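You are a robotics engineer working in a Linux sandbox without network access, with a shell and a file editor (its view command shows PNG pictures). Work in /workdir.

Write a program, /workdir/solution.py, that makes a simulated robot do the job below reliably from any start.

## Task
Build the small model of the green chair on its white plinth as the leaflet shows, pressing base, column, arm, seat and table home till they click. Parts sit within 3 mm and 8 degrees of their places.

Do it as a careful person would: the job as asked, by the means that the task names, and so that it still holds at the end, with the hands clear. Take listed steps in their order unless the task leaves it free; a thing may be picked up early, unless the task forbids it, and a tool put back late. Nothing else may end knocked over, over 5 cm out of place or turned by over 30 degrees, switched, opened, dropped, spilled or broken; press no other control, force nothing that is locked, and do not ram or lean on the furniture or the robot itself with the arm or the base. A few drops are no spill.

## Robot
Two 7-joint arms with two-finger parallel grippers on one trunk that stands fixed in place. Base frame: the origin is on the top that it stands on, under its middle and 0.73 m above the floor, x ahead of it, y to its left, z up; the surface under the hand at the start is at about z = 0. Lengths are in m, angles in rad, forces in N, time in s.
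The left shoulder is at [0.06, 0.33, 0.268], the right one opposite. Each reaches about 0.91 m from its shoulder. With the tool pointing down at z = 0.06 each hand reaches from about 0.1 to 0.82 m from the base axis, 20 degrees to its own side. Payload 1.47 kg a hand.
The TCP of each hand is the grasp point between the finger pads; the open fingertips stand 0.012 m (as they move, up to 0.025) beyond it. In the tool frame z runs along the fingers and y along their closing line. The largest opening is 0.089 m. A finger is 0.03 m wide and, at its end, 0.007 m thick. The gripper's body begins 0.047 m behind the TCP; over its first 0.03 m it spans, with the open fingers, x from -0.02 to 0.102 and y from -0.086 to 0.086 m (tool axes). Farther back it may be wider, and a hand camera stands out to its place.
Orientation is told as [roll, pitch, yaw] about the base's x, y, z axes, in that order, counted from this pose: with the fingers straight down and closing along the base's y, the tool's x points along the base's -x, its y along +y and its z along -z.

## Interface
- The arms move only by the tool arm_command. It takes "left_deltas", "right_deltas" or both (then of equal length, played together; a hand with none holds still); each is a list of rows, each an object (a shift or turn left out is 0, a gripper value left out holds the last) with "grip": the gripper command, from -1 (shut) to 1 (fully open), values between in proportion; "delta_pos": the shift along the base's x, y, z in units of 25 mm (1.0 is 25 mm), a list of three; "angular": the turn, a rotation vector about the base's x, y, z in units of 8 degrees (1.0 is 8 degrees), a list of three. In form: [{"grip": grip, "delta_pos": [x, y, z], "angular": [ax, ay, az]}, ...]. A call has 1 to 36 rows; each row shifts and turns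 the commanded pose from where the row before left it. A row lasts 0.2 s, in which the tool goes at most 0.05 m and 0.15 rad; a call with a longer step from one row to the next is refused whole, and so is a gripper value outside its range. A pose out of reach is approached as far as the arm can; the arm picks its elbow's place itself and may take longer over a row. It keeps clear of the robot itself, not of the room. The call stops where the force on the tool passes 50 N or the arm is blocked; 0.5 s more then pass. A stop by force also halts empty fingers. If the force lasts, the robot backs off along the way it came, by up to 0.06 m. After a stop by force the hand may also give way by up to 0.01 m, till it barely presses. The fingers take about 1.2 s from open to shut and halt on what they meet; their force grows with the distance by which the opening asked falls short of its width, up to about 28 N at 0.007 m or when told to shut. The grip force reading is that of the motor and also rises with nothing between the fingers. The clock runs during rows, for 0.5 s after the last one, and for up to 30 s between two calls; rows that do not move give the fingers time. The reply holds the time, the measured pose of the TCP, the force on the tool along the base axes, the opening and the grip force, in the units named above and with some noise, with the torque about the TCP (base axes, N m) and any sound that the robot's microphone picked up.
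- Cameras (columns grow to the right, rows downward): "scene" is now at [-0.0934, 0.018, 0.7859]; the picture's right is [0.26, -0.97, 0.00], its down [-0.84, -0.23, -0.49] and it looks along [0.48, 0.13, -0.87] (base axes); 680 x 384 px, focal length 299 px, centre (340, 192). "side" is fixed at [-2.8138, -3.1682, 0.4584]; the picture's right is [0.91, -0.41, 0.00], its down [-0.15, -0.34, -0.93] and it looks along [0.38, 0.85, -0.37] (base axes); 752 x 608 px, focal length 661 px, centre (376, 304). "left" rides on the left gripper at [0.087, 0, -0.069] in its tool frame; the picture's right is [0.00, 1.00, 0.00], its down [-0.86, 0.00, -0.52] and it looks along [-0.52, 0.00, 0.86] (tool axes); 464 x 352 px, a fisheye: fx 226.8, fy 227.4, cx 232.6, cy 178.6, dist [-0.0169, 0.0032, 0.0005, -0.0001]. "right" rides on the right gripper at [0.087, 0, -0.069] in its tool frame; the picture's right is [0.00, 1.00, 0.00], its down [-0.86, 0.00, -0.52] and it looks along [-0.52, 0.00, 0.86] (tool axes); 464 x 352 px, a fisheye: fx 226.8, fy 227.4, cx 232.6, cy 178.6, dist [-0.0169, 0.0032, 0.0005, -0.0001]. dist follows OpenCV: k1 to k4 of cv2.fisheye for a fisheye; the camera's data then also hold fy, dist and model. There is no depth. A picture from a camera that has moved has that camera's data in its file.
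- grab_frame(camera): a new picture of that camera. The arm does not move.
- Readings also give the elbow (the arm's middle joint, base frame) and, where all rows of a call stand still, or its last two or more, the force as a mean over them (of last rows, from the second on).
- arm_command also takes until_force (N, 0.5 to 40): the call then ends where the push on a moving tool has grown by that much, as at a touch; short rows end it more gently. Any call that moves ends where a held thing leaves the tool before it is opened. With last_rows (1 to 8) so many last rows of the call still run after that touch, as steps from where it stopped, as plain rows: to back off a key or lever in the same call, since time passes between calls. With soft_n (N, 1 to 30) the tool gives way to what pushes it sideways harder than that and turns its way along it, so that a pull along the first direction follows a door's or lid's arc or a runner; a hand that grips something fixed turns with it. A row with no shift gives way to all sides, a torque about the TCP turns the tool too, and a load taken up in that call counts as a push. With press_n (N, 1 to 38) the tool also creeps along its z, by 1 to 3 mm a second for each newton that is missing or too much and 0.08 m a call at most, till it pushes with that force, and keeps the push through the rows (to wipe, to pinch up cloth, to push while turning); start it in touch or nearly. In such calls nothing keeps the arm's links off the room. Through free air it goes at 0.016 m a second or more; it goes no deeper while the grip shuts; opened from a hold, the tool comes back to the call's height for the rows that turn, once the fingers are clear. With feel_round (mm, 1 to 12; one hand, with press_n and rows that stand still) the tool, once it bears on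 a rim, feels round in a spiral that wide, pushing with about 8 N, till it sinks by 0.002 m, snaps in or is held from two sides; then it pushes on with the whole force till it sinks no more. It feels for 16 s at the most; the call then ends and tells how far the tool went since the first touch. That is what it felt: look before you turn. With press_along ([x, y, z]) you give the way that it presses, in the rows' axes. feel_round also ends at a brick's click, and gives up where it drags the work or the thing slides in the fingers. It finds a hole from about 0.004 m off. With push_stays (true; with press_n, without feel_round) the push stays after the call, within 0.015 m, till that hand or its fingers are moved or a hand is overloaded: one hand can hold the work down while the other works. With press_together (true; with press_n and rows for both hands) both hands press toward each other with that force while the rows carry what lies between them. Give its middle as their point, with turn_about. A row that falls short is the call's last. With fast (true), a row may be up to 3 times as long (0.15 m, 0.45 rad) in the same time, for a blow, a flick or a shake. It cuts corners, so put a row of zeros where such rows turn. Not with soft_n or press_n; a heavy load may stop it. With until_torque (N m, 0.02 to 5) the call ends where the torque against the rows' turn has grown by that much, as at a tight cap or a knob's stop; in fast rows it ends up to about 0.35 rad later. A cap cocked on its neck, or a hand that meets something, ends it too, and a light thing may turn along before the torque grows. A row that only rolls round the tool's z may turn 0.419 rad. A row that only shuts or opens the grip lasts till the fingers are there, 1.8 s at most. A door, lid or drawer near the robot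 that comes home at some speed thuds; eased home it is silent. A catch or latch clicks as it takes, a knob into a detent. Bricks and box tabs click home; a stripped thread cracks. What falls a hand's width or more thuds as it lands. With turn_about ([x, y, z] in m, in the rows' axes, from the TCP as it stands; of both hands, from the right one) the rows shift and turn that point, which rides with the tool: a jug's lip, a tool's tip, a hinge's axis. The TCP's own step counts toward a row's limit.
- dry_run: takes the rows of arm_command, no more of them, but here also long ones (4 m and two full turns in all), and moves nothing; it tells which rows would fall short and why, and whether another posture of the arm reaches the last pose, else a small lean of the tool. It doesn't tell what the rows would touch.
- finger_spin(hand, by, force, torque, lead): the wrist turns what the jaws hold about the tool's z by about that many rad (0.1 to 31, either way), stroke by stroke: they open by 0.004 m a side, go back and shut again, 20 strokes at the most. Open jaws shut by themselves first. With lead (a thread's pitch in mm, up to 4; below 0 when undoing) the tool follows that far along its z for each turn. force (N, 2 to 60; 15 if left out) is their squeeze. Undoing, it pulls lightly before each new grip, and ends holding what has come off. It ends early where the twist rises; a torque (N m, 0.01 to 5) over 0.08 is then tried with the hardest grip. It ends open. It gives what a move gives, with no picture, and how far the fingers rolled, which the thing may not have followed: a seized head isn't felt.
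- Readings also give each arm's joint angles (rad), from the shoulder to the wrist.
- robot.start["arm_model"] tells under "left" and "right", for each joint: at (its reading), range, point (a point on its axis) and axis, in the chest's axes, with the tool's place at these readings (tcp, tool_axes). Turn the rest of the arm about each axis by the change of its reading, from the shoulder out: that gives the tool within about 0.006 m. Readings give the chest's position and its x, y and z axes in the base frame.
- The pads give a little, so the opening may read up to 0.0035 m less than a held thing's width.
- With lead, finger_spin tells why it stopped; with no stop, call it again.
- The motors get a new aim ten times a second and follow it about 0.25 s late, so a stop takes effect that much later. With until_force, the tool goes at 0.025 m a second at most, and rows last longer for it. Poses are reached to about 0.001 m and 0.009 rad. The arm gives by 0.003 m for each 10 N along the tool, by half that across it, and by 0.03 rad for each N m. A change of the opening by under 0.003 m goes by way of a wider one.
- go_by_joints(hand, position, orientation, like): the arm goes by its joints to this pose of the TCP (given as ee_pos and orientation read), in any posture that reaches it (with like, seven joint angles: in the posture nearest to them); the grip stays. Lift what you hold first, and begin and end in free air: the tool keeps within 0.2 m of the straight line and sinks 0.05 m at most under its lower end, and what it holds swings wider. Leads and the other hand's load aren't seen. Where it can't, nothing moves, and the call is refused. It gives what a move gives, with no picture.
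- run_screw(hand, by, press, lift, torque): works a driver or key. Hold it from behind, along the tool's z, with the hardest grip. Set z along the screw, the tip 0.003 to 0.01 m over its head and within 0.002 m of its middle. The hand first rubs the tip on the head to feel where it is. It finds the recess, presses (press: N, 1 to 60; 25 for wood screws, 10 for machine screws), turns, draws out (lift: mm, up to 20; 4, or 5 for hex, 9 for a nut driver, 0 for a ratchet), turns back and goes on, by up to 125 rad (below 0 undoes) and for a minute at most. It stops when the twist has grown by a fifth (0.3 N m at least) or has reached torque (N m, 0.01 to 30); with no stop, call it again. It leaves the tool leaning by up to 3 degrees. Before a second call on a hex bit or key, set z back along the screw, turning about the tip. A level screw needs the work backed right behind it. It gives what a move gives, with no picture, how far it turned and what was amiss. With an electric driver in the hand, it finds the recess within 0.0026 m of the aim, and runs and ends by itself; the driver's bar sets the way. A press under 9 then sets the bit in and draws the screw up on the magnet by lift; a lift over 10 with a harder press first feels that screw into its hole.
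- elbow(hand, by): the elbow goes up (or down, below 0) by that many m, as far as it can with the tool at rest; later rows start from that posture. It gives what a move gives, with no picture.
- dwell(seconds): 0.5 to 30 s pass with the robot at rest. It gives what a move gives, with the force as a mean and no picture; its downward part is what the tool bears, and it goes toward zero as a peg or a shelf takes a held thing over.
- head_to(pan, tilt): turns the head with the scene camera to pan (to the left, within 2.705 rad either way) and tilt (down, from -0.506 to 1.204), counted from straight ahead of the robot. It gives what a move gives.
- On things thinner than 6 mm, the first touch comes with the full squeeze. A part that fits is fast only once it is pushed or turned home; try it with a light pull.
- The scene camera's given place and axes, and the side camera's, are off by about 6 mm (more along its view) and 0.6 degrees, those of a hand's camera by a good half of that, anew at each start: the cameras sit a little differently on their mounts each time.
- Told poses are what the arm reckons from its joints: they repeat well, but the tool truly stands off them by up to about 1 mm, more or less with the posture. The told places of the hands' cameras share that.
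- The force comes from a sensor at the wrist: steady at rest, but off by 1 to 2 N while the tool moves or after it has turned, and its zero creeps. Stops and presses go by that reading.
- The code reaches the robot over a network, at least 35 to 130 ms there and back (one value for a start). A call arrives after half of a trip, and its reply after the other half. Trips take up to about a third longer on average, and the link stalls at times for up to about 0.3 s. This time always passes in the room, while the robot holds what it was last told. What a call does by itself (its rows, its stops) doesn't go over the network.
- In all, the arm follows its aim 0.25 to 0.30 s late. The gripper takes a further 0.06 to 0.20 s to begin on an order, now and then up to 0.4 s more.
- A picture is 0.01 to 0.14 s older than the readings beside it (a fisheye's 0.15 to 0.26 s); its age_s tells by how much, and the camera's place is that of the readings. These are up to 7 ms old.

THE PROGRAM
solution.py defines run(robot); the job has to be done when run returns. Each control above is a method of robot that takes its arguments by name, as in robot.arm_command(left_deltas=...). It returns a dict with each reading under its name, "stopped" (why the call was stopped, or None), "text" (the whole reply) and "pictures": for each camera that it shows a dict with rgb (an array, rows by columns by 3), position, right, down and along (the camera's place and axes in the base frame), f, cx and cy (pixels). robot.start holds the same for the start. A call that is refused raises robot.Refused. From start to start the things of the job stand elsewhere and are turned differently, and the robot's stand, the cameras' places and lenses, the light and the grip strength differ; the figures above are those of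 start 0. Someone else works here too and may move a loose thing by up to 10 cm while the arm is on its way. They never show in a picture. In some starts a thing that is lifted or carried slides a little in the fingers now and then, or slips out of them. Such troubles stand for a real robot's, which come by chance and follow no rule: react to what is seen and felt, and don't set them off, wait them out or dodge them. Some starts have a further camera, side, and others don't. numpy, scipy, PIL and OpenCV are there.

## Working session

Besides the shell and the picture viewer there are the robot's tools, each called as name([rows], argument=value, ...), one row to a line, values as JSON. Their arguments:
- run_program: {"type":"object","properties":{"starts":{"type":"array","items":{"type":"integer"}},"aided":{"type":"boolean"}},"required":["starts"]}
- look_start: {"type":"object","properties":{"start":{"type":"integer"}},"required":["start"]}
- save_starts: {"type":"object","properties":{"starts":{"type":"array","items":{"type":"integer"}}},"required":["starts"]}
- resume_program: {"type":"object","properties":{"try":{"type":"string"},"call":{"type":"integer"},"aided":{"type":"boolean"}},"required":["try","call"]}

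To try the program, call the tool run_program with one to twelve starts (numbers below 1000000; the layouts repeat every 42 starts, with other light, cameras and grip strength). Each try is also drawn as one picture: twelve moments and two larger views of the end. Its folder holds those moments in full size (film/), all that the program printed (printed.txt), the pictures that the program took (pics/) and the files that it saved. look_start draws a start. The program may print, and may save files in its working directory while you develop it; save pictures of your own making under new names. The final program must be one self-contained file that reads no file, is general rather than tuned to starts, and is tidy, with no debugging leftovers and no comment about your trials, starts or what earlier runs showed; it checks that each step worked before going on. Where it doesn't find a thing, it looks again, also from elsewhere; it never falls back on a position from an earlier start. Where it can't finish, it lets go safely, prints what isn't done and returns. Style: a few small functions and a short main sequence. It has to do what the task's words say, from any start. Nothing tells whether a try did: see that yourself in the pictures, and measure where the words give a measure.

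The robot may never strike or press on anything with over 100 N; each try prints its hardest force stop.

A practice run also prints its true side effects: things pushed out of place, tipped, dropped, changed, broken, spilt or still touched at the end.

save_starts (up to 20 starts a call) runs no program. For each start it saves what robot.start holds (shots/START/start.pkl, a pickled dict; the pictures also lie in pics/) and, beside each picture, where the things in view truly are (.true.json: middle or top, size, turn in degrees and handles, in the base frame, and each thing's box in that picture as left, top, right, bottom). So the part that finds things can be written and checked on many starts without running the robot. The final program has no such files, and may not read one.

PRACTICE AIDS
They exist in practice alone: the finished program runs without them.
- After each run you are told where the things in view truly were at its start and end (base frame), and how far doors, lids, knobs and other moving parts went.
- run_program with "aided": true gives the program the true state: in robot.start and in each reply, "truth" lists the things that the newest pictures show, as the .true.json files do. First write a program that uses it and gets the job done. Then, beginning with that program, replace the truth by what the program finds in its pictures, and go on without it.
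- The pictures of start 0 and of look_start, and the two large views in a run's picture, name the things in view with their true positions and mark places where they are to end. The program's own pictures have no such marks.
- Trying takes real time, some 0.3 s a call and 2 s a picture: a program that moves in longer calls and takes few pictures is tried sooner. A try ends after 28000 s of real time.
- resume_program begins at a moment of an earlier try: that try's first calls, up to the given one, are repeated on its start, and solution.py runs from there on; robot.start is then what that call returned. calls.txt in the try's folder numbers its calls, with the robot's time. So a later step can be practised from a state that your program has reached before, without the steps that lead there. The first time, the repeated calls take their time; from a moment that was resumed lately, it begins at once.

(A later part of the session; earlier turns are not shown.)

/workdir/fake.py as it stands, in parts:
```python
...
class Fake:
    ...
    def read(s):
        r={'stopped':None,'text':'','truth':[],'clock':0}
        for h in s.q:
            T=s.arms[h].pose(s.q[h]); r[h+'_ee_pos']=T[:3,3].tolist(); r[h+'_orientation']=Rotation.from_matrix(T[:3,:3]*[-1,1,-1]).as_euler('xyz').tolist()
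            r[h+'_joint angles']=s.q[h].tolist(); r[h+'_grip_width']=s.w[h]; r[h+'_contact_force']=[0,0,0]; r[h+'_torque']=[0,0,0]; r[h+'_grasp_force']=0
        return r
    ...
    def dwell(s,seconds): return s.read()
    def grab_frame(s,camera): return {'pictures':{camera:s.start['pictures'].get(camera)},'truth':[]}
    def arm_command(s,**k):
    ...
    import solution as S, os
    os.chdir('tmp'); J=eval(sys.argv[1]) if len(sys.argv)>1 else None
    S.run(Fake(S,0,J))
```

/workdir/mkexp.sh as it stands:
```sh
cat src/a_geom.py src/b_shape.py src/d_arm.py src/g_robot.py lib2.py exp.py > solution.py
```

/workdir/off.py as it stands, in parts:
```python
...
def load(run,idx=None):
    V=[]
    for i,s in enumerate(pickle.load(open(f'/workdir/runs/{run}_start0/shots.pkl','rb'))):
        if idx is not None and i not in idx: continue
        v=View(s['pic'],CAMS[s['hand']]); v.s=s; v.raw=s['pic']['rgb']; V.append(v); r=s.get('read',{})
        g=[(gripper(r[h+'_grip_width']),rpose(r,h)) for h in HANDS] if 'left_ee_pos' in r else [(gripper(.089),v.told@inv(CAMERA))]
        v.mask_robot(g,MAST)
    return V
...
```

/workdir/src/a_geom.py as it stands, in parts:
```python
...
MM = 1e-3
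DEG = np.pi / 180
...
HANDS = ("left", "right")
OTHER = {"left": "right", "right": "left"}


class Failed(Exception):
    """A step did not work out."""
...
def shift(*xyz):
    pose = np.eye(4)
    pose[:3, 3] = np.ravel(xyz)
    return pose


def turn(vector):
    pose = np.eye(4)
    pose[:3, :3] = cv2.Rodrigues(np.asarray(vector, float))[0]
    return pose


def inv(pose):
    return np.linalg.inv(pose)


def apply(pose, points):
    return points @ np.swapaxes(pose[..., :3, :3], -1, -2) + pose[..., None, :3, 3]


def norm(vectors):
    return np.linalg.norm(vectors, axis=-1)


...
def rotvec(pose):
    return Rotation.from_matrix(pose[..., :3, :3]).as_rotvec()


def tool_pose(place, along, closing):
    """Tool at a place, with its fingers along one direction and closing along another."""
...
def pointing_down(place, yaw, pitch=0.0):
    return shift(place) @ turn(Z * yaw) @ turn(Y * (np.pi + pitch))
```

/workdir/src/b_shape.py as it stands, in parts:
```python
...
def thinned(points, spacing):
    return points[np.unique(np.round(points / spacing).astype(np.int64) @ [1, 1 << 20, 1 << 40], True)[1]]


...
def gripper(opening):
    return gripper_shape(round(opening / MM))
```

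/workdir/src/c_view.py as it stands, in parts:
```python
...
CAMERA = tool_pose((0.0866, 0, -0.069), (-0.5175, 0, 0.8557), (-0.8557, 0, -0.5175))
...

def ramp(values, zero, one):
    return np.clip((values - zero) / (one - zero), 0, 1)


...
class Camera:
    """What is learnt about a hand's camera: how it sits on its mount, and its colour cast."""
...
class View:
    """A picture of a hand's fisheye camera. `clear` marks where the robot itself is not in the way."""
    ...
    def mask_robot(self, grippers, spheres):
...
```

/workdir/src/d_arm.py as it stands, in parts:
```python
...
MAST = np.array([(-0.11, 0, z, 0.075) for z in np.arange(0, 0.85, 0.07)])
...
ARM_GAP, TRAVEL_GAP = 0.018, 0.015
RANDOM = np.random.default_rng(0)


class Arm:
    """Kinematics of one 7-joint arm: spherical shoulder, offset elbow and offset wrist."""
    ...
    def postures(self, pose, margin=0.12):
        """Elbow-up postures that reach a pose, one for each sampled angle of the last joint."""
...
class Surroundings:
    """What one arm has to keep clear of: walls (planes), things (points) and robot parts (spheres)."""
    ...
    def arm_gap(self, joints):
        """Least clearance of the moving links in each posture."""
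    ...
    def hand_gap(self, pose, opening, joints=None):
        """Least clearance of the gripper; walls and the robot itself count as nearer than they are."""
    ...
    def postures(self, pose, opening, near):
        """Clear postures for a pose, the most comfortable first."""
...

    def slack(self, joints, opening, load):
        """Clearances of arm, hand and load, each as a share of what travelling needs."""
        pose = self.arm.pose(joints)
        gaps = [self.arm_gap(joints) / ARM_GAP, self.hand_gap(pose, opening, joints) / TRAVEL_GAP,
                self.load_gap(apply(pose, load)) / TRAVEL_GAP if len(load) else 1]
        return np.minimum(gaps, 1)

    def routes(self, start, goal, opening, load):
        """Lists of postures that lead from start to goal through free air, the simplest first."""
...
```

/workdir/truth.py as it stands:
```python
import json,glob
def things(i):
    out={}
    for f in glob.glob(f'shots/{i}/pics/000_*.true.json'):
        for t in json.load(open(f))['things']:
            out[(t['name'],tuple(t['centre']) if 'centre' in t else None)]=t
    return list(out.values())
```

View /workdir/start0/pics/000_scene.png

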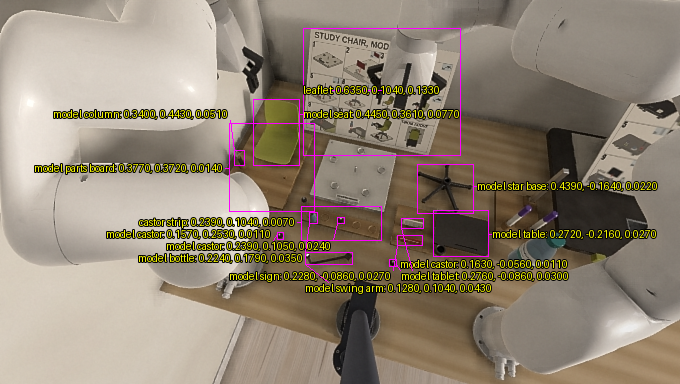

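```bash
cd /workdir; cat > tmp/ext.py <<'E'
import sys; sys.path.insert(0,'.')
from truth import *; import pickle, numpy as np
print(things(0)[0])
lo=[];H=[]
for i in range(42):
    T=things(i); s=pickle.load(open(f'shots/{i}/start.pkl','rb'))
    off={25:50,9:400,**{k:100 for k in (2,3,6,13,22,34,37)},**{k:200 for k in (30,31,41)}}.get(i,0)/1e3
    P=np.array([t['centre'] for t in T if t['name'].startswith('model') and 'board' not in t['name']])-[0,.104+off,0]
    lo.append(np.r_[P.min(0)[:2],P.max(0)[:2]]); H.append(s['left_ee_pos']+s['right_ee_pos']+[s['left_elbow'][1]])
lo=np.array(lo);H=np.array(H); print(lo.min(0),lo.max(0)); print(H.min(0),H.max(0))
print(sorted({t['name'] for i in range(42) for t in things(i)}))
E
python tmp/ext.py; python -c "
import pickle;print(pickle.load(open('/workdir/tmp/seat.pkl','rb')))" | head -20; sed -n 1,30p fitseat.py
```

```text
{'name': 'model castor', 'centre': [0.177, 0.325, 0.011], 'size': [0.016, 0.016, 0.022], 'yaw': -102.0, 'tilt': 0, 'foot_top_z': [0.0, 0.022], 'box': [185, -6, 197, 4]}
[ 0.092 -0.374  0.408  0.296] [ 0.184 -0.272  0.578  0.373]
[ 0.0683  0.1651  0.2524  0.3697 -0.1948  0.253   0.0819] [0.4708 0.7304 0.3611 0.5764 0.0782 0.3584 0.3671]
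['board marker', 'castor strip', 'lamp post', 'leaflet', 'model bottle', 'model castor', 'model column', 'model parts board', 'model seat', 'model sign', 'model star base', 'model swing arm', 'model table', 'model table rest', 'model tablet']
(array([ 5.35863388e-01, -1.49107550e-01, -4.64303218e-01, -3.11243861e-01,
       -7.32386154e-01, -2.09202114e-01, -5.02639705e-05,  7.72653293e-01,
        3.35636814e-05, -2.81677887e-03,  2.35901779e-06,  3.13334744e-01,
        2.09440378e+00,  1.44704136e+00, -2.32011452e-01, -1.99432796e-01,
        1.77800670e-01, -1.31604181e-01,  4.77483967e-02,  9.86348381e-02,
       -1.04038833e-01,  6.52808039e-02,  1.22006958e-01, -5.51538225e-03,
        7.73606700e-02, -9.59013588e-02,  4.87363960e-02, -5.01641876e-02,
       -5.46540003e-02,  2.56525704e-01,  7.99084855e-02, -8.38562451e-02,
       -4.52176524e-02, -3.93261923e-02, -5.71384133e-02,  1.53073031e-01,
       -6.48629179e-02, -3.03330312e-01,  2.42091260e-02, -6.13041151e-02,
       -2.27598442e-02, -5.92990984e-02, -4.93308401e-02,  1.48511085e-01,
        8.77328672e-02, -1.03637203e-01,  1.71612206e-01,  5.66686928e-03,
        4.21579372e-02, -1.40600916e-01,  1.74059179e-03,  2.55601917e-01,
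        3.96744825e-02, -7.48679850e+01, -4.94146625e+01,  4.65595842e+01,
        1.18623764e+00,  2.17839880e+00, -7.06142840e+01, -4.62927417e+01,
        5.43621305e+01,  5.47402757e-01,  1.50019733e+00, -6.23904273e+01,
       -4.40686834e+01,  5.90390890e+01, -1.67649967e-01,  1.83476982e+00,
       -3.57492834e+01, -4.54624114e+01,  5.88337843e+01, -3.59347095e+00,
        5.08496883e+00, -1.15455749e-01, -4.83216936e+01,  5.81195882e+01,
       -6.26481364e+00,  8.27301819e+00,  2.86427444e+01, -4.74099830e+01,
from off import *
from scipy.interpolate import CubicSpline
A=load('018'); B=load('006')
held=A[3:16]; rest=[A[0],A[1]]+B[40:46]
for v in B[40:46]:
    v.clear=cv2.circle(np.zeros((352,464),np.float32),(232,178),226,1,-1)
    cv2.fillPoly(v.clear,[np.array([(118,215),(160,215),(165,275),(140,320),(325,320),(303,275),(305,215),(348,215),(430,320),(430,352),(35,352),(35,320)])],0)
for v in held+rest:
    g=tones(v.rgb)['green']>.6; lab,n=ndimage.label(ndimage.binary_opening(g)); g=ndimage.binary_fill_holes(lab==1+np.argmax(np.bincount(lab.ravel())[1:]))
    rgb=v.rgb; f=(rgb[...,1]-rgb[...,2])-1.45*(rgb[...,0]-rgb[...,1])
    v.g=g; v.sd=(ndimage.distance_transform_edt(~g)-ndimage.distance_transform_edt(g)).astype(np.float32); v.sd-=.5*np.sign(v.sd); v.sd=cv2.GaussianBlur(v.sd,(0,0),1.2)
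    v.gx=cv2.Sobel(v.sd,-1,1,0)/8; v.gy=cv2.Sobel(v.sd,-1,0,1)/8
    v.ok=cv2.erode(v.clear,np.ones((5,5)))
# rows: x,z,w,dx,dz  (mm, bbox-centre frame)
R0=np.array([(-73.5,-48,45,0,4),(-70,-47.5,53,0,5),(-62,-47,57,0,6),(-35,-47,57,0,7),(0,-48,57,0,8),(28,-48,56,-1,9),(46,-43,54,-4,8),(56,-30,52,-8,4),(59,-10,51,-9,1),(63,18,52,-9,1),(70,46,52,-8,2),(72.5,54,48,-7,1),(73.5,57.5,40,-5,0)],float)
N=len(R0); SK=2.0
def surf(R,s,u,p):
    r=np.stack([np.interp(s,np.arange(N),R[:,k]) for k in range(5)],-1); a=abs(u)**p
    return np.stack([r[...,0]+a*r[...,3],u*r[...,2],r[...,1]+a*r[...,4]],-1)*MM
P0=shift(.445,.361,.077)@turn(-1*DEG*Z)
H0=inv(rpose(A[15].s['read'],'left'))@shift(.335,.077,.372)@turn(-45*DEG*Z)@turn(-7*DEG*Y)
def poses(x):
    d=lambda a: shift(a[:3]*MM)@turn(a[3:]*DEG)
    return [rpose(v.s['read'],'left')@H0@d(x[:6])@shift(x[14+3*i:17+3*i]*MM) for i,v in enumerate(held)]+[P0@d(x[6:12])]*len(rest)
K=14+3*len(held)
x=np.r_[np.zeros(12),2,SK,np.zeros(K-14),R0.ravel()]; x0=x.copy(); x=pickle.load(open('tmp/seat.pkl','rb'))[0]; x[13]=1.6; PL=Shape([box((-20,44),(-28,28),(-54,-49)),box((2,22),(-10,10),(-61,-50))])
S,U=[a.ravel() for a in np.meshgrid(np.linspace(0,N-1,(N-1)*24+1),np.linspace(-1,1,161))]
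for it in range(12):
    cor=[]
    for v,T in zip(held+rest,poses(x)):Exception ignored on flushing sys.stdout:
BrokenPipeError: [Errno 32] Broken pipe
```

```bash
cd /workdir; cat > src/g_robot.py <<'E'


# ---------------------------------------------------------------- the robot

class Rig:
    """The robot, with its newest readings and with what it knows of the room."""

    def __init__(self, robot):
        self.robot, self.reading, self.clicks = robot, robot.start, 0
        chest = np.array(robot.start["chest position"])
        self.arms = {hand: Arm(robot.start["arm_model"][hand], chest) for hand in HANDS}
        self.cameras = {hand: Camera() for hand in HANDS}
        self.aim = {hand: self.pose(hand) for hand in HANDS}
        self.things, self.loads, self.walls = [], {}, None

    def call(self, control, **arguments):
        self.reading = getattr(self.robot, control)(**arguments)
        self.clicks += "snap" in str(self.reading.get("heard"))
        for hand, (thing, grasp) in self.loads.items():
            thing.pose = self.pose(hand) @ inv(grasp)
        return self.reading["stopped"]

    def pose(self, hand):
        pose = shift(self.reading[hand + "_ee_pos"])
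        pose[:3, :3] = Rotation.from_euler("xyz", self.reading[hand + "_orientation"]).as_matrix() * [-1, 1, -1]
        return pose

    def joints(self, hand):
        return np.array(self.reading[hand + "_joint angles"])

    def opening(self, hand):
        return self.reading[hand + "_grip_width"]

    def force(self, hand):
        return np.array(self.reading[hand + "_contact_force"])

    def others(self, *without):
        return [thing for thing in self.things if thing not in without and thing.pose is not None]

    def surroundings(self, hand, without=(), alone=False):
        """What is in a hand's way; `alone` leaves out the other arm, which can make room."""
        other = OTHER[hand]
        points = [thing.points() for thing in self.others(*without, *self.loads.get(hand, [])[:1])]
        if not alone:
            points.append(apply(self.pose(other), gripper(self.opening(other)).points))
        spheres = MAST if alone else np.r_[MAST, self.arms[other].spheres(self.joints(other))]
        return Surroundings(self.arms[hand], self.walls, np.concatenate([np.zeros((0, 3))] + points), spheres)

    def load_points(self, hand):
        if hand not in self.loads:
            return np.zeros((0, 3))
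        thing, grasp = self.loads[hand]
        return apply(inv(grasp), thinned(thing.shape.points, 8 * MM))

    def travel(self, hand, pose, like=None):
        """Go to a pose through free air, by the joints; tells whether there was a way."""
        room, opening = self.surroundings(hand), self.opening(hand)
        goals = room.postures(pose, opening, self.joints(hand)) if like is None else room.like(pose, opening, like)
        for goal in itertools.islice(goals, 2):
            for _ in range(3):
                route = next(room.routes(self.joints(hand), goal, opening, self.load_points(hand)), None)
                if route is None:
                    break
                if all(self.swing(hand, joints) for joints in route):
                    return True
                room.spheres = room.spheres + [0, 0, 0, 0.01]
        return False

    def swing(self, hand, goal):
        """One straight stretch in joint space, halved where the tool would bow out too far."""
        path = self.arms[hand].pose(np.linspace(self.joints(hand), goal, 9))
        places = path[:, :3, 3]
        bow = norm(places - np.linspace(places[0], places[-1], 9)).max()
        if bow > 0.12 or places[:, 2].min() < places[[0, -1], 2].min() - 0.03:
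            return self.swing(hand, (self.joints(hand) + goal) / 2) and self.swing(hand, goal)
        orientation = Rotation.from_matrix(path[-1, :3, :3] * [-1, 1, -1]).as_euler("xyz")
        try:
            stopped = self.call("go_by_joints", hand=hand, position=places[-1].tolist(),
                                orientation=orientation.tolist(), like=goal.tolist())
        except self.robot.Refused as refusal:
            log("refused", hand, refusal, self.joints(hand), goal)
            return False
        self.aim[hand] = self.pose(hand) if stopped else path[-1]
        return not stopped

    def slide(self, hand, pose, step=0.015, **limits):
        """Go to a pose in a straight line; tells whether something stopped the hand."""
        way, swing = (pose - self.aim[hand])[:3, 3], rotvec(pose @ inv(self.aim[hand]))
        count = int(np.clip(np.ceil(max(norm(way) / step, norm(swing) / 0.1)), 1, 36))
        row = {"delta_pos": (way / count / 0.025).tolist(), "angular": (swing / count / (8 * DEG)).tolist()}
        stopped = self.call("arm_command", **{hand + "_deltas": [row] * count}, **limits)
        self.aim[hand] = self.pose(hand) if stopped else pose
        return stopped

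    def nudge(self, hand, way, step=0.015, **limits):
        return self.slide(hand, shift(way) @ self.aim[hand], step, **limits)

    def grip(self, hand, opening):
        self.call("arm_command", **{hand + "_deltas": [{"grip": float(np.clip(opening / WIDE * 2 - 1, -1, 1))}]})
        return self.opening(hand)

    def view(self, hand, picture):
        view, other = View(picture, self.cameras[hand]), OTHER[hand]
        own = self.arms[hand].spheres(self.joints(hand))[self.arms[hand].link < 5]
        view.mask_robot([(gripper(self.opening(h)), self.pose(h)) for h in HANDS],
                        np.r_[MAST, own, self.arms[other].spheres(self.joints(other))])
        return view

    def picture(self, hand):
        self.call("dwell", seconds=0.5)
        return self.view(hand, self.robot.grab_frame(camera=hand)["pictures"][hand])

    def park(self, hand):
        """Hold the hand high in front of its shoulder, its camera looking down."""
        pose = pointing_down(self.arms[hand].points[0] + (0.36, -0.03, 0.26), np.pi, 20 * DEG)
        return norm(self.pose(hand) - pose).max() < 0.02 or self.travel(hand, pose)
E
python - <<'E'
import re
p='/workdir/src/d_arm.py'; s=open(p).read()
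s=s.replace('''    def slack(self, joints''','''    def like(self, pose, opening, joints):
        """The clear posture for a pose that is much like a given one, if there is one."""
        found = sorted(self.arm.postures(pose, 0.05), key=lambda q: norm(q - joints))[:4]
        yield from itertools.islice((q for q in found if norm(q - joints) < 0.8 and self.arm_gap(q) > 0.7 * ARM_GAP
                                     and self.hand_gap(pose, opening, q) > 0), 1)

    def slack(self, joints''')
open(p,'w').write(s)
p='/workdir/src/a_geom.py'; s=open(p).read()
s=s.replace('''OTHER = {"left": "right", "right": "left"}
''','''OTHER = {"left": "right", "right": "left"}
WIDE = 0.089
RANDOM = np.random.default_rng(0)
''')
open(p,'w').write(s)
p='/workdir/src/d_arm.py'; s=open(p).read(); s=s.replace("RANDOM = np.random.default_rng(0)\n",""); open(p,'w').write(s)
p='/workdir/src/c_view.py'; s=open(p).read()
s=s.replace('''def ramp(''','''def looking(eye, target, roll=0.0):
    """The tool's pose that shows a target to its camera, a little to the side away from the fingers."""
    return tool_pose(eye, target - eye, Z) @ turn(Z * roll) @ turn(X * -0.12) @ inv(CAMERA)


def ramp(''',1)
open(p,'w').write(s)
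E
cat > dev.py <<'E'


# ---------------------------------------------------------------- development aids (stripped from the final file)
import pickle, time, os
_T0=time.time(); _LOG=open('log.txt','w'); _SHOTS=open('shots.pkl','wb'); _N=[0,0]
def _f(x):
    if isinstance(x,np.ndarray) and x.shape==(4,4): return '<%s %s>'%(np.round(x[:3,3]*1e3,1).tolist(),np.round(rotvec(x)/DEG,1).tolist())
    if isinstance(x,np.ndarray): return str(np.round(x,3).tolist())
    if isinstance(x,(float,np.floating)): return '%.4g'%x
    return str(x)
def log(*a): print('[%4.0f c%d p%d]'%(time.time()-_T0,*_N),*map(_f,a),file=_LOG,flush=True)
_call,_view=Rig.call,Rig.view
def _dcall(s,control,**k):
    q0=s.joints(k['hand']) if control=='go_by_joints' else None
    _N[0]+=1; r=_call(s,control,**k)
    if q0 is not None and abs(s.joints(k['hand'])-k['like']).max()>.15: log('POSTURE OFF',k['hand'],q0,np.array(k['like']),s.joints(k['hand']))
    if r and 'until_force' not in k: log('STOPPED',control,r)
    if s.reading.get('heard'): log('heard',s.reading['heard'])
    return r
def _dview(s,hand,picture,truth=None):
    pickle.dump(dict(hand=hand,pic=picture,truth=truth,read={k:v for k,v in s.reading.items() if k not in('pictures','truth')}),_SHOTS); _SHOTS.flush()
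    v=_view(s,hand,picture); v.n=_N[1]; _N[1]+=1; return v
def _dpicture(s,hand):
    s.call('dwell',seconds=.5); r=s.robot.grab_frame(camera=hand); _N[0]+=1; s.truth=r.get('truth') or []
    return s.view(hand,r['pictures'][hand],r.get('truth'))
Rig.call,Rig.view,Rig.picture=_dcall,_dview,_dpicture
E
cat > exp.py <<'E'
def run(robot):
    rig=Rig(robot)
    reach=max(rig.arms['left'].points[0,1]+.15,rig.pose('left')[1,3]+.09)
    rig.walls=np.array([[0,-1,0,reach],[-1,0,0,.64],[0,0,1,-.19]])
    views=[rig.view(h,robot.start['pictures'][h]) for h in HANDS]
    for h in ('right','left'): log(h,rig.park(h))
    tr=[]
    for h in HANDS: views.append(rig.picture(h)); tr+=rig.truth
    y=[t['centre'][1] for t in tr if t['name']=='castor strip'][0]
    y=min((.104,.154,.204,.304,.504),key=lambda v:abs(v-y)); print(y,[t['centre'] for t in tr if t['name']=='castor strip'][0])
    rig.walls[0,3]=y+.38
    for hand,dys in (('right',(-.3,-.1)),('left',(.08,.26))):
        home=rig.arms[hand].points[0]+(.3,0,.1)
        for k in range(10):
            target=np.array([.3,y+dys[k%2],0]); az=(k*36+200)*DEG; r=(.22,.12,.28)[k%3]
            eye=target+(r*np.cos(az),r*np.sin(az),.35)
            for pull,roll in itertools.product((0,.2,.4,.6),(0,.6,-.6)):
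                if rig.travel(hand,looking(eye+(home-eye)*pull,target,roll)): views.append(rig.picture(hand)); log(hand,k,pull,roll); break
            else: log('no view',hand,k)
        rig.park(hand)
    print(len(views),time.time()-_T0,_N)
E
echo 'cat src/a_geom.py src/b_shape.py src/c_view.py src/d_arm.py src/g_robot.py dev.py exp.py > solution.py' > mkexp.sh; sh mkexp.sh
sed -i "s/return {'pictures':{camera:s.start\['pictures'\].get(camera)},'truth':\[\]}/return {'pictures':{camera:s.start['pictures'].get(camera)},'truth':s.truth}/; s/s.S=S; /s.S=S; import truth; os.chdir('\/workdir'); s.truth=truth.things(start); os.chdir('tmp'); /; s/^import pickle,/import os, pickle,/; s/S.run(Fake(S,0,J))/S.run(Fake(S,int(sys.argv[1]),J))/; s/J=eval(sys.argv\[1\]) if len(sys.argv)>1/J=eval(sys.argv[2]) if len(sys.argv)>2/" fake.py
for s in 0 9; do python fake.py $s; cat log.txt | tr '\n' ' '; done
python - <<'E'
from truth import *
print([(i,[round(t['centre'][1]*1000) for t in things(i) if t['name']=='castor strip']) for i in range(42)])
E
```

```text
0.104 [0.239, 0.104, 0.007]
24 2.613090753555298 [71, 24]
[   0 c1 p2] right True [   0 c2 p2] left True [   0 c9 p5] right 0 0 -0.6 [   0 c12 p6] right 1 0 0 [   1 c15 p7] right 2 0 0 [   1 c18 p8] right 3 0 0 [   1 c21 p9] right 4 0 0 [   1 c24 p10] right 5 0 0 [   1 c27 p11] right 6 0 0 [   1 c30 p12] right 7 0 0 [   1 c33 p13] right 8 0 0 [   1 c36 p14] right 9 0 0 [   1 c40 p15] left 0 0 0 [   1 c43 p16] left 1 0 0 [   2 c48 p17] left 2 0 0 [   2 c51 p18] left 3 0 0 [   2 c54 p19] left 4 0 0 [   2 c57 p20] left 5 0.2 -0.6 [   2 c60 p21] left 6 0 0 [   2 c63 p22] left 7 0.2 0 [   2 c66 p23] left 8 0.2 0 [   2 c69 p24] left 9 0.2 0 [   0 c1 p2] right True [   0 c3 p2] left True [(0, [104]), (1, []), (2, []), (3, []), (4, [104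]), (5, []), (6, []), (7, []), (8, [106]), (9, []), (10, []), (11, []), (12, []), (13, []), (14, []), (15, []), (16, []), (17, []), (18, [104]), (19, [104]), (20, [112]), (21, []), (22, []), (23, [112]), (24, []), (25, []), (26, []), (27, [114]), (28, []), (29, []), (30, []), (31, []), (32, []), (33, []), (34, [204]), (35, [104]), (36, [110]), (37, []), (38, []), (39, [104]), (40, []), (41, [])]Traceback (most recent call last):
  File "/workdir/fake.py", line 34, in <module>
    S.run(Fake(S,int(sys.argv[1]),J))
    ~~~~~^^^^^^^^^^^^^^^^^^^^^^^^^^^^
  File "/workdir/solution.py", line 719, in run
    y=[t['centre'][1] for t in tr if t['name']=='castor strip'][0]
      ~~~~~~~~~~~~~~~~~~~~~~~~~~~~~~~~~~~~~~~~~~~~~~~~~~~~~~~~~^^^
IndexError: list index out of range
```

```bash
cd /workdir; python - <<'E'
s=open('exp.py').read()
a=s.index("    y=[t['centre']"); b=s.index("    rig.walls[0,3]")
s=s[:a]+'''    i=int(np.argmin([norm(np.subtract(pickle.load(open(f'/workdir/shots/{i}/start.pkl','rb'))['left_ee_pos'],robot.start['left_ee_pos'])) for i in range(42)]))
    y=.104+{25:50,9:400,**{k:100 for k in (2,3,6,13,22,34,37)},**{k:200 for k in (30,31,41)}}.get(i,0)/1e3; print(i,y)
'''+s[b:]
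open('exp.py','w').write(s)
E
sh mkexp.sh; for s in 9 30; do python fake.py $s; cat log.txt | tr '\n' ' '; done
```

```text
9 0.504
24 2.4016165733337402 [74, 24]
[   0 c1 p2] right True [   0 c3 p2] left True [   1 c11 p5] right 0 0 0.6 [   1 c15 p6] right 1 0.2 0 [   1 c18 p7] right 2 0 0 [   1 c21 p8] right 3 0.2 0 [   1 c25 p9] right 4 0 0 [   1 c28 p10] right 5 0.4 -0.6 [   1 c31 p11] right 6 0.2 0 [   1 c34 p12] right 7 0.4 -0.6 [   1 c37 p13] right 8 0.2 0 [   2 c40 p14] right 9 0.2 0.6 [   2 c45 p15] left 0 0 0 [   2 c48 p16] left 1 0 0 [   2 c51 p17] left 2 0 0 [   2 c54 p18] left 3 0 0 [   2 c57 p19] left 4 0 0 [   2 c60 p20] left 5 0.2 0 [   2 c63 p21] left 6 0 0 [   2 c66 p22] left 7 0.2 0 [   2 c69 p23] left 8 0 0 [   2 c72 p24] left 9 0 0.6 30 0.304
24 2.10280704498291 [72, 24]
[   0 c1 p2] right True [   0 c2 p2] left True [   0 c9 p5] right 0 0 0 [   0 c12 p6] right 1 0 0 [   0 c15 p7] right 2 0 0 [   1 c18 p8] right 3 0 0 [   1 c21 p9] right 4 0 0 [   1 c24 p10] right 5 0.2 -0.6 [   1 c27 p11] right 6 0 0 [   1 c30 p12] right 7 0 0 [   1 c34 p13] right 8 0 0.6 [   1 c39 p14] right 9 0.2 0 [   1 c44 p15] left 0 0.2 0 [   1 c47 p16] left 1 0 0 [   1 c50 p17] left 2 0 0 [   1 c53 p18] left 3 0 0 [   2 c56 p19] left 4 0 0 [   2 c59 p20] left 5 0.2 0 [   2 c62 p21] left 6 0 0 [   2 c65 p22] left 7 0.2 0 [   2 c68 p23] left 8 0 0 [   2 c71 p24] left 9 0 0.6 
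```

run_program(starts=[5,9,10,24], aided=true)

```text
start 5: the program ran to its end; ended at 91 s after 71 calls; force stops 0; side effects: none; picture: runs/024_start5/film.png
truly, at the start (base frame, m): model castor middle [0.15, -0.079, 0.011], turned -118.0 degrees; model castor middle [0.195, 0.235, 0.011], turned 111.0 degrees; model castor middle [0.187, 0.333, 0.011], turned 110.0 degrees; model castor middle [0.154, 0.214, 0.011], turned -47.0 degrees; model castor middle [0.164, -0.15, 0.011], turned -102.0 degrees; model tablet middle [0.276, -0.086, 0.03], turned -90.0 degrees; model bottle middle [0.181, -0.115, 0.023], turned 129.0 degrees; model sign middle [0.228, -0.086, 0.027], turned -90.0 degrees; model star base middle [0.436, -0.139, 0.022], turned -86.0 degrees; model column middle [0.338, 0.401, 0.051], turned -89.0 degrees; model swing arm middle [0.125, 0.016, 0.043], turned 20.0 degrees; model seat middle [0.445, 0.324, 0.077], turned -89.0 degrees; model table middle [0.317, 0.043, 0.022], turned -170.0 degrees; leaflet middle [0.635, 0.104, 0.133], turned -90.0 degrees; model parts board middle [0.377, 0.332, 0.014], turned -89.0 degrees; model table rest middle [0.274, -0.168, 0.014], turned -90.0 degrees
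truly, at the end (base frame, m): model castor middle [0.15, -0.079, 0.011], turned -118.0 degrees; model castor middle [0.195, 0.235, 0.011], turned 111.0 degrees; model castor middle [0.187, 0.333, 0.011], turned 110.0 degrees; model castor middle [0.154, 0.214, 0.011], turned -47.0 degrees; model castor middle [0.164, -0.15, 0.011], turned -102.0 degrees; model tablet middle [0.276, -0.086, 0.03], turned -90.0 degrees; model bottle middle [0.181, -0.115, 0.023], turned 129.0 degrees; model sign middle [0.228, -0.086, 0.027], turned -90.0 degrees; model star base middle [0.436, -0.139, 0.022], turned -86.0 degrees; model column middle [0.338, 0.401, 0.051], turned -89.0 degrees; model swing arm middle [0.125, 0.016, 0.043], turned 20.0 degrees; model seat middle [0.445, 0.324, 0.077], turned -89.0 degrees; model table middle [0.317, 0.043, 0.022], turned -170.0 degrees; lamp post middle [0.434, -0.401, 0.097], turned -90.0 degrees
truly, parts that move: display table bottle holder slides from 0 (shut) to 86 (open) mm: 0 at the start, 0 to 0 on the way, 0 at the end
5 0.104
24 54.78085422515869 [71, 24]

start 9: the program ran to its end; ended at 98 s after 74 calls; force stops 0; side effects: none; picture: runs/024_start9/film.png
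truly, at the start (base frame, m): model castor middle [0.152, 0.619, 0.011], turned 175.0 degrees; model castor middle [0.194, 0.574, 0.011], turned -32.0 degrees; model castor middle [0.158, 0.484, 0.011], turned 159.0 degrees; model castor middle [0.195, 0.626, 0.011], turned -91.0 degrees; model castor middle [0.259, 0.457, 0.024], turned -75.0 degrees; model tablet middle [0.233, 0.304, 0.03], turned -90.0 degrees; model bottle middle [0.284, 0.374, 0.023], turned -166.0 degrees; model sign middle [0.185, 0.304, 0.027], turned -90.0 degrees; model star base middle [0.424, 0.224, 0.022], turned -172.0 degrees; model column middle [0.326, 0.8, 0.051], turned -90.0 degrees; model swing arm middle [0.122, 0.724, 0.043], turned 44.0 degrees; model seat middle [0.532, 0.792, 0.06], turned 92.0 degrees; model table middle [0.167, 0.171, 0.02], turned -91.0 degrees; lamp post middle [0.434, -0.001, 0.097], turned -90.0 degrees; board marker middle [0.342, 0.061, 0.071], turned -90.0 degrees; board marker middle [0.342, 0.001, 0.071], turned -90.0 degrees
truly, at the end (base frame, m): model castor middle [0.152, 0.619, 0.011], turned 175.0 degrees; model castor middle [0.194, 0.574, 0.011], turned -32.0 degrees; model castor middle [0.158, 0.484, 0.011], turned 159.0 degrees; model castor middle [0.195, 0.626, 0.011], turned -91.0 degrees; model castor middle [0.259, 0.457, 0.024], turned -75.0 degrees; model tablet middle [0.233, 0.304, 0.03], turned -90.0 degrees; model bottle middle [0.284, 0.374, 0.023], turned -166.0 degrees; model sign middle [0.185, 0.304, 0.027], turned -90.0 degrees; model star base middle [0.424, 0.224, 0.022], turned -172.0 degrees; model column middle [0.326, 0.8, 0.051], turned -90.0 degrees; model swing arm middle [0.122, 0.724, 0.043],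 turned 44.0 degrees; model seat middle [0.532, 0.792, 0.06], turned 92.0 degrees; model table middle [0.167, 0.171, 0.02], turned -91.0 degrees; leaflet middle [0.59, -0.321, 0.2], turned -90.0 degrees
truly, parts that move: display table bottle holder slides from 0 (shut) to 86 (open) mm: 0 at the start, 0 to 0 on the way, 0 at the end
9 0.504
24 57.12410831451416 [74, 24]

start 10: the program ran to its end; ended at 88 s after 71 calls; force stops 0; side effects: none; picture: runs/024_start10/film.png
truly, at the start (base frame, m): model castor middle [0.186, 0.087, 0.011], turned -77.0 degrees; model castor middle [0.173, 0.253, 0.011], turned -65.0 degrees; model castor middle [0.145, 0.095, 0.011], turned -154.0 degrees; model castor middle [0.194, 0.159, 0.008], turned -96.0 degrees; model tablet middle [0.266, -0.084, 0.03], turned -89.0 degrees; model bottle middle [0.161, 0.041, 0.023], turned 117.0 degrees; model star base middle [0.43, -0.126, 0.022], turned -93.0 degrees; model column middle [0.324, 0.419, 0.051], turned -90.0 degrees; model swing arm middle [0.315, 0.226, 0.026], turned 31.0 degrees; model seat middle [0.429, 0.294, 0.073], turned 21.0 degrees; model table middle [0.264, -0.214, 0.027], turned -89.0 degrees; leaflet middle [0.635, 0.104, 0.133], turned -90.0 degrees; model parts board middle [0.361, 0.349, 0.014], turned -90.0 degrees; model table rest middle [0.265, -0.167, 0.014], turned -89.0 degrees; lamp post middle [0.434, -0.401, 0.097], turned -90.0 degrees; board marker middle [0.342, -0.339, 0.071], turned -90.0 degrees
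truly, at the end (base frame, m): model castor middle [0.186, 0.087, 0.011], turned -77.0 degrees; model castor middle [0.173, 0.253, 0.011], turned -65.0 degrees; model castor middle [0.151, -0.018, 0.011], turned 165.0 degrees; model castor middle [0.145, 0.095, 0.011], turned -154.0 degrees; model castor middle [0.194, 0.159, 0.008], turned -96.0 degrees; model tablet middle [0.266, -0.084, 0.03], turned -89.0 degrees; model bottle middle [0.161, 0.041, 0.023], turned 117.0 degrees; model sign middle [0.218, -0.085, 0.027], turned -89.0 degrees; model star base middle [0.43, -0.126, 0.022], turned -93.0 degrees; model column middle [0.324, 0.419, 0.051], turned -90.0 degrees; model swing arm middle [0.315, 0.226, 0.026], turned 31.0 degrees; model seat middle [0.429, 0.294, 0.073], turned 21.0 degrees; model table middle [0.264, -0.214, 0.027], turned -89.0 degrees; lamp post middle [0.434, -0.401, 0.097], turned -90.0 degrees
truly, parts that move: display table bottle holder slides from 0 (shut) to 86 (open) mm: 0 at the start, 0 to 0 on the way, 0 at the end
10 0.104
24 54.67106795310974 [71, 24]

start 24: the program ran to its end; ended at 92 s after 71 calls; force stops 0; side effects: none; picture: runs/024_start24/film.png
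truly, at the start (base frame, m): model castor middle [0.304, 0.225, 0.011], turned 53.0 degrees; model castor middle [0.181, 0.269, 0.011], turned -78.0 degrees; model castor middle [0.189, 0.07, 0.011], turned -155.0 degrees; model castor middle [0.174, 0.198, 0.011], turned -98.0 degrees; model castor middle [0.137, -0.057, 0.011], turned -12.0 degrees; model tablet middle [0.272, -0.068, 0.03], turned -89.0 degrees; model bottle middle [0.166, -0.147, 0.023], turned 96.0 degrees; model sign middle [0.224, -0.069, 0.027], turned -89.0 degrees; model star base middle [0.433, -0.149, 0.022], turned -92.0 degrees; model column middle [0.324, 0.424, 0.051], turned -87.0 degrees; model swing arm middle [0.179, 0.339, 0.015], turned 169.0 degrees; model seat middle [0.451, 0.144, 0.075], turned 174.0 degrees; model table middle [0.27, -0.197, 0.027], turned -89.0 degrees; leaflet middle [0.634, 0.038, 0.133], turned -90.0 degrees; model parts board middle [0.365, 0.356, 0.014], turned -87.0 degrees; model table rest middle [0.271, -0.15, 0.014], turned -89.0 degrees
truly, at the end (base frame, m): model castor middle [0.304, 0.225, 0.011], turned 53.0 degrees; model castor middle [0.181, 0.269, 0.011], turned -78.0 degrees; model castor middle [0.189, 0.07, 0.011], turned -155.0 degrees; model castor middle [0.174, 0.198, 0.011], turned -98.0 degrees; model castor middle [0.137, -0.057, 0.011], turned -12.0 degrees; model tablet middle [0.272, -0.068, 0.03], turned -89.0 degrees; model bottle middle [0.166, -0.147, 0.023], turned 96.0 degrees; model sign middle [0.224, -0.069, 0.027], turned -89.0 degrees; model star base middle [0.433, -0.149, 0.022], turned -92.0 degrees; model column middle [0.324, 0.424, 0.051], turned -87.0 degrees; model swing arm middle [0.179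, 0.339, 0.015], turned 169.0 degrees; model seat middle [0.451, 0.144, 0.075], turned 174.0 degrees; model table middle [0.27, -0.197, 0.027], turned -89.0 degrees; lamp post middle [0.434, -0.401, 0.097], turned -90.0 degrees
24 0.104
24 54.803147077560425 [71, 24]
```

```bash
cd /workdir; ls runs | tail -5; for r in $(ls -d runs/* | tail -4); do grep -v ' 0 0$' $r/log.txt | tr '\n' ' '; echo; done
```

```text
023_start0
024_start10
024_start24
024_start5
024_start9
[   3 c2 p2] right True [   4 c3 p2] left True [  10 c10 p5] right 0 0 -0.6 [  45 c57 p20] left 5 0.2 -0.6 [  49 c63 p22] left 7 0.2 0 [  51 c66 p23] left 8 0.2 0 [  52 c69 p24] left 9 0.2 0 
[   2 c1 p2] right True [   3 c2 p2] left True [   9 c9 p5] right 0 0 -0.6 [  44 c56 p20] left 5 0.2 -0.6 [  48 c62 p22] left 7 0.2 0 [  50 c65 p23] left 8 0.2 0 [  51 c68 p24] left 9 0.2 0 
[   2 c1 p2] right True [   3 c2 p2] left True [   8 c9 p5] right 0 0 -0.6 [  44 c56 p20] left 5 0.2 -0.6 [  47 c62 p22] left 7 0.2 0 [  49 c65 p23] left 8 0.2 0 [  51 c68 p24] left 9 0.2 0 
[   2 c1 p2] right True [   3 c3 p2] left True [   9 c11 p5] right 0 0 0.6 [  13 c15 p6] right 1 0.2 0 [  17 c21 p8] right 3 0.2 0 [  21 c28 p10] right 5 0.4 -0.6 [  23 c31 p11] right 6 0.2 0 [  26 c34 p12] right 7 0.4 -0.6 [  29 c37 p13] right 8 0.2 0 [  31 c40 p14] right 9 0.2 0.6 [  47 c60 p20] left 5 0.2 0 [  51 c66 p22] left 7 0.2 0 [  55 c72 p24] left 9 0 0.6 
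```

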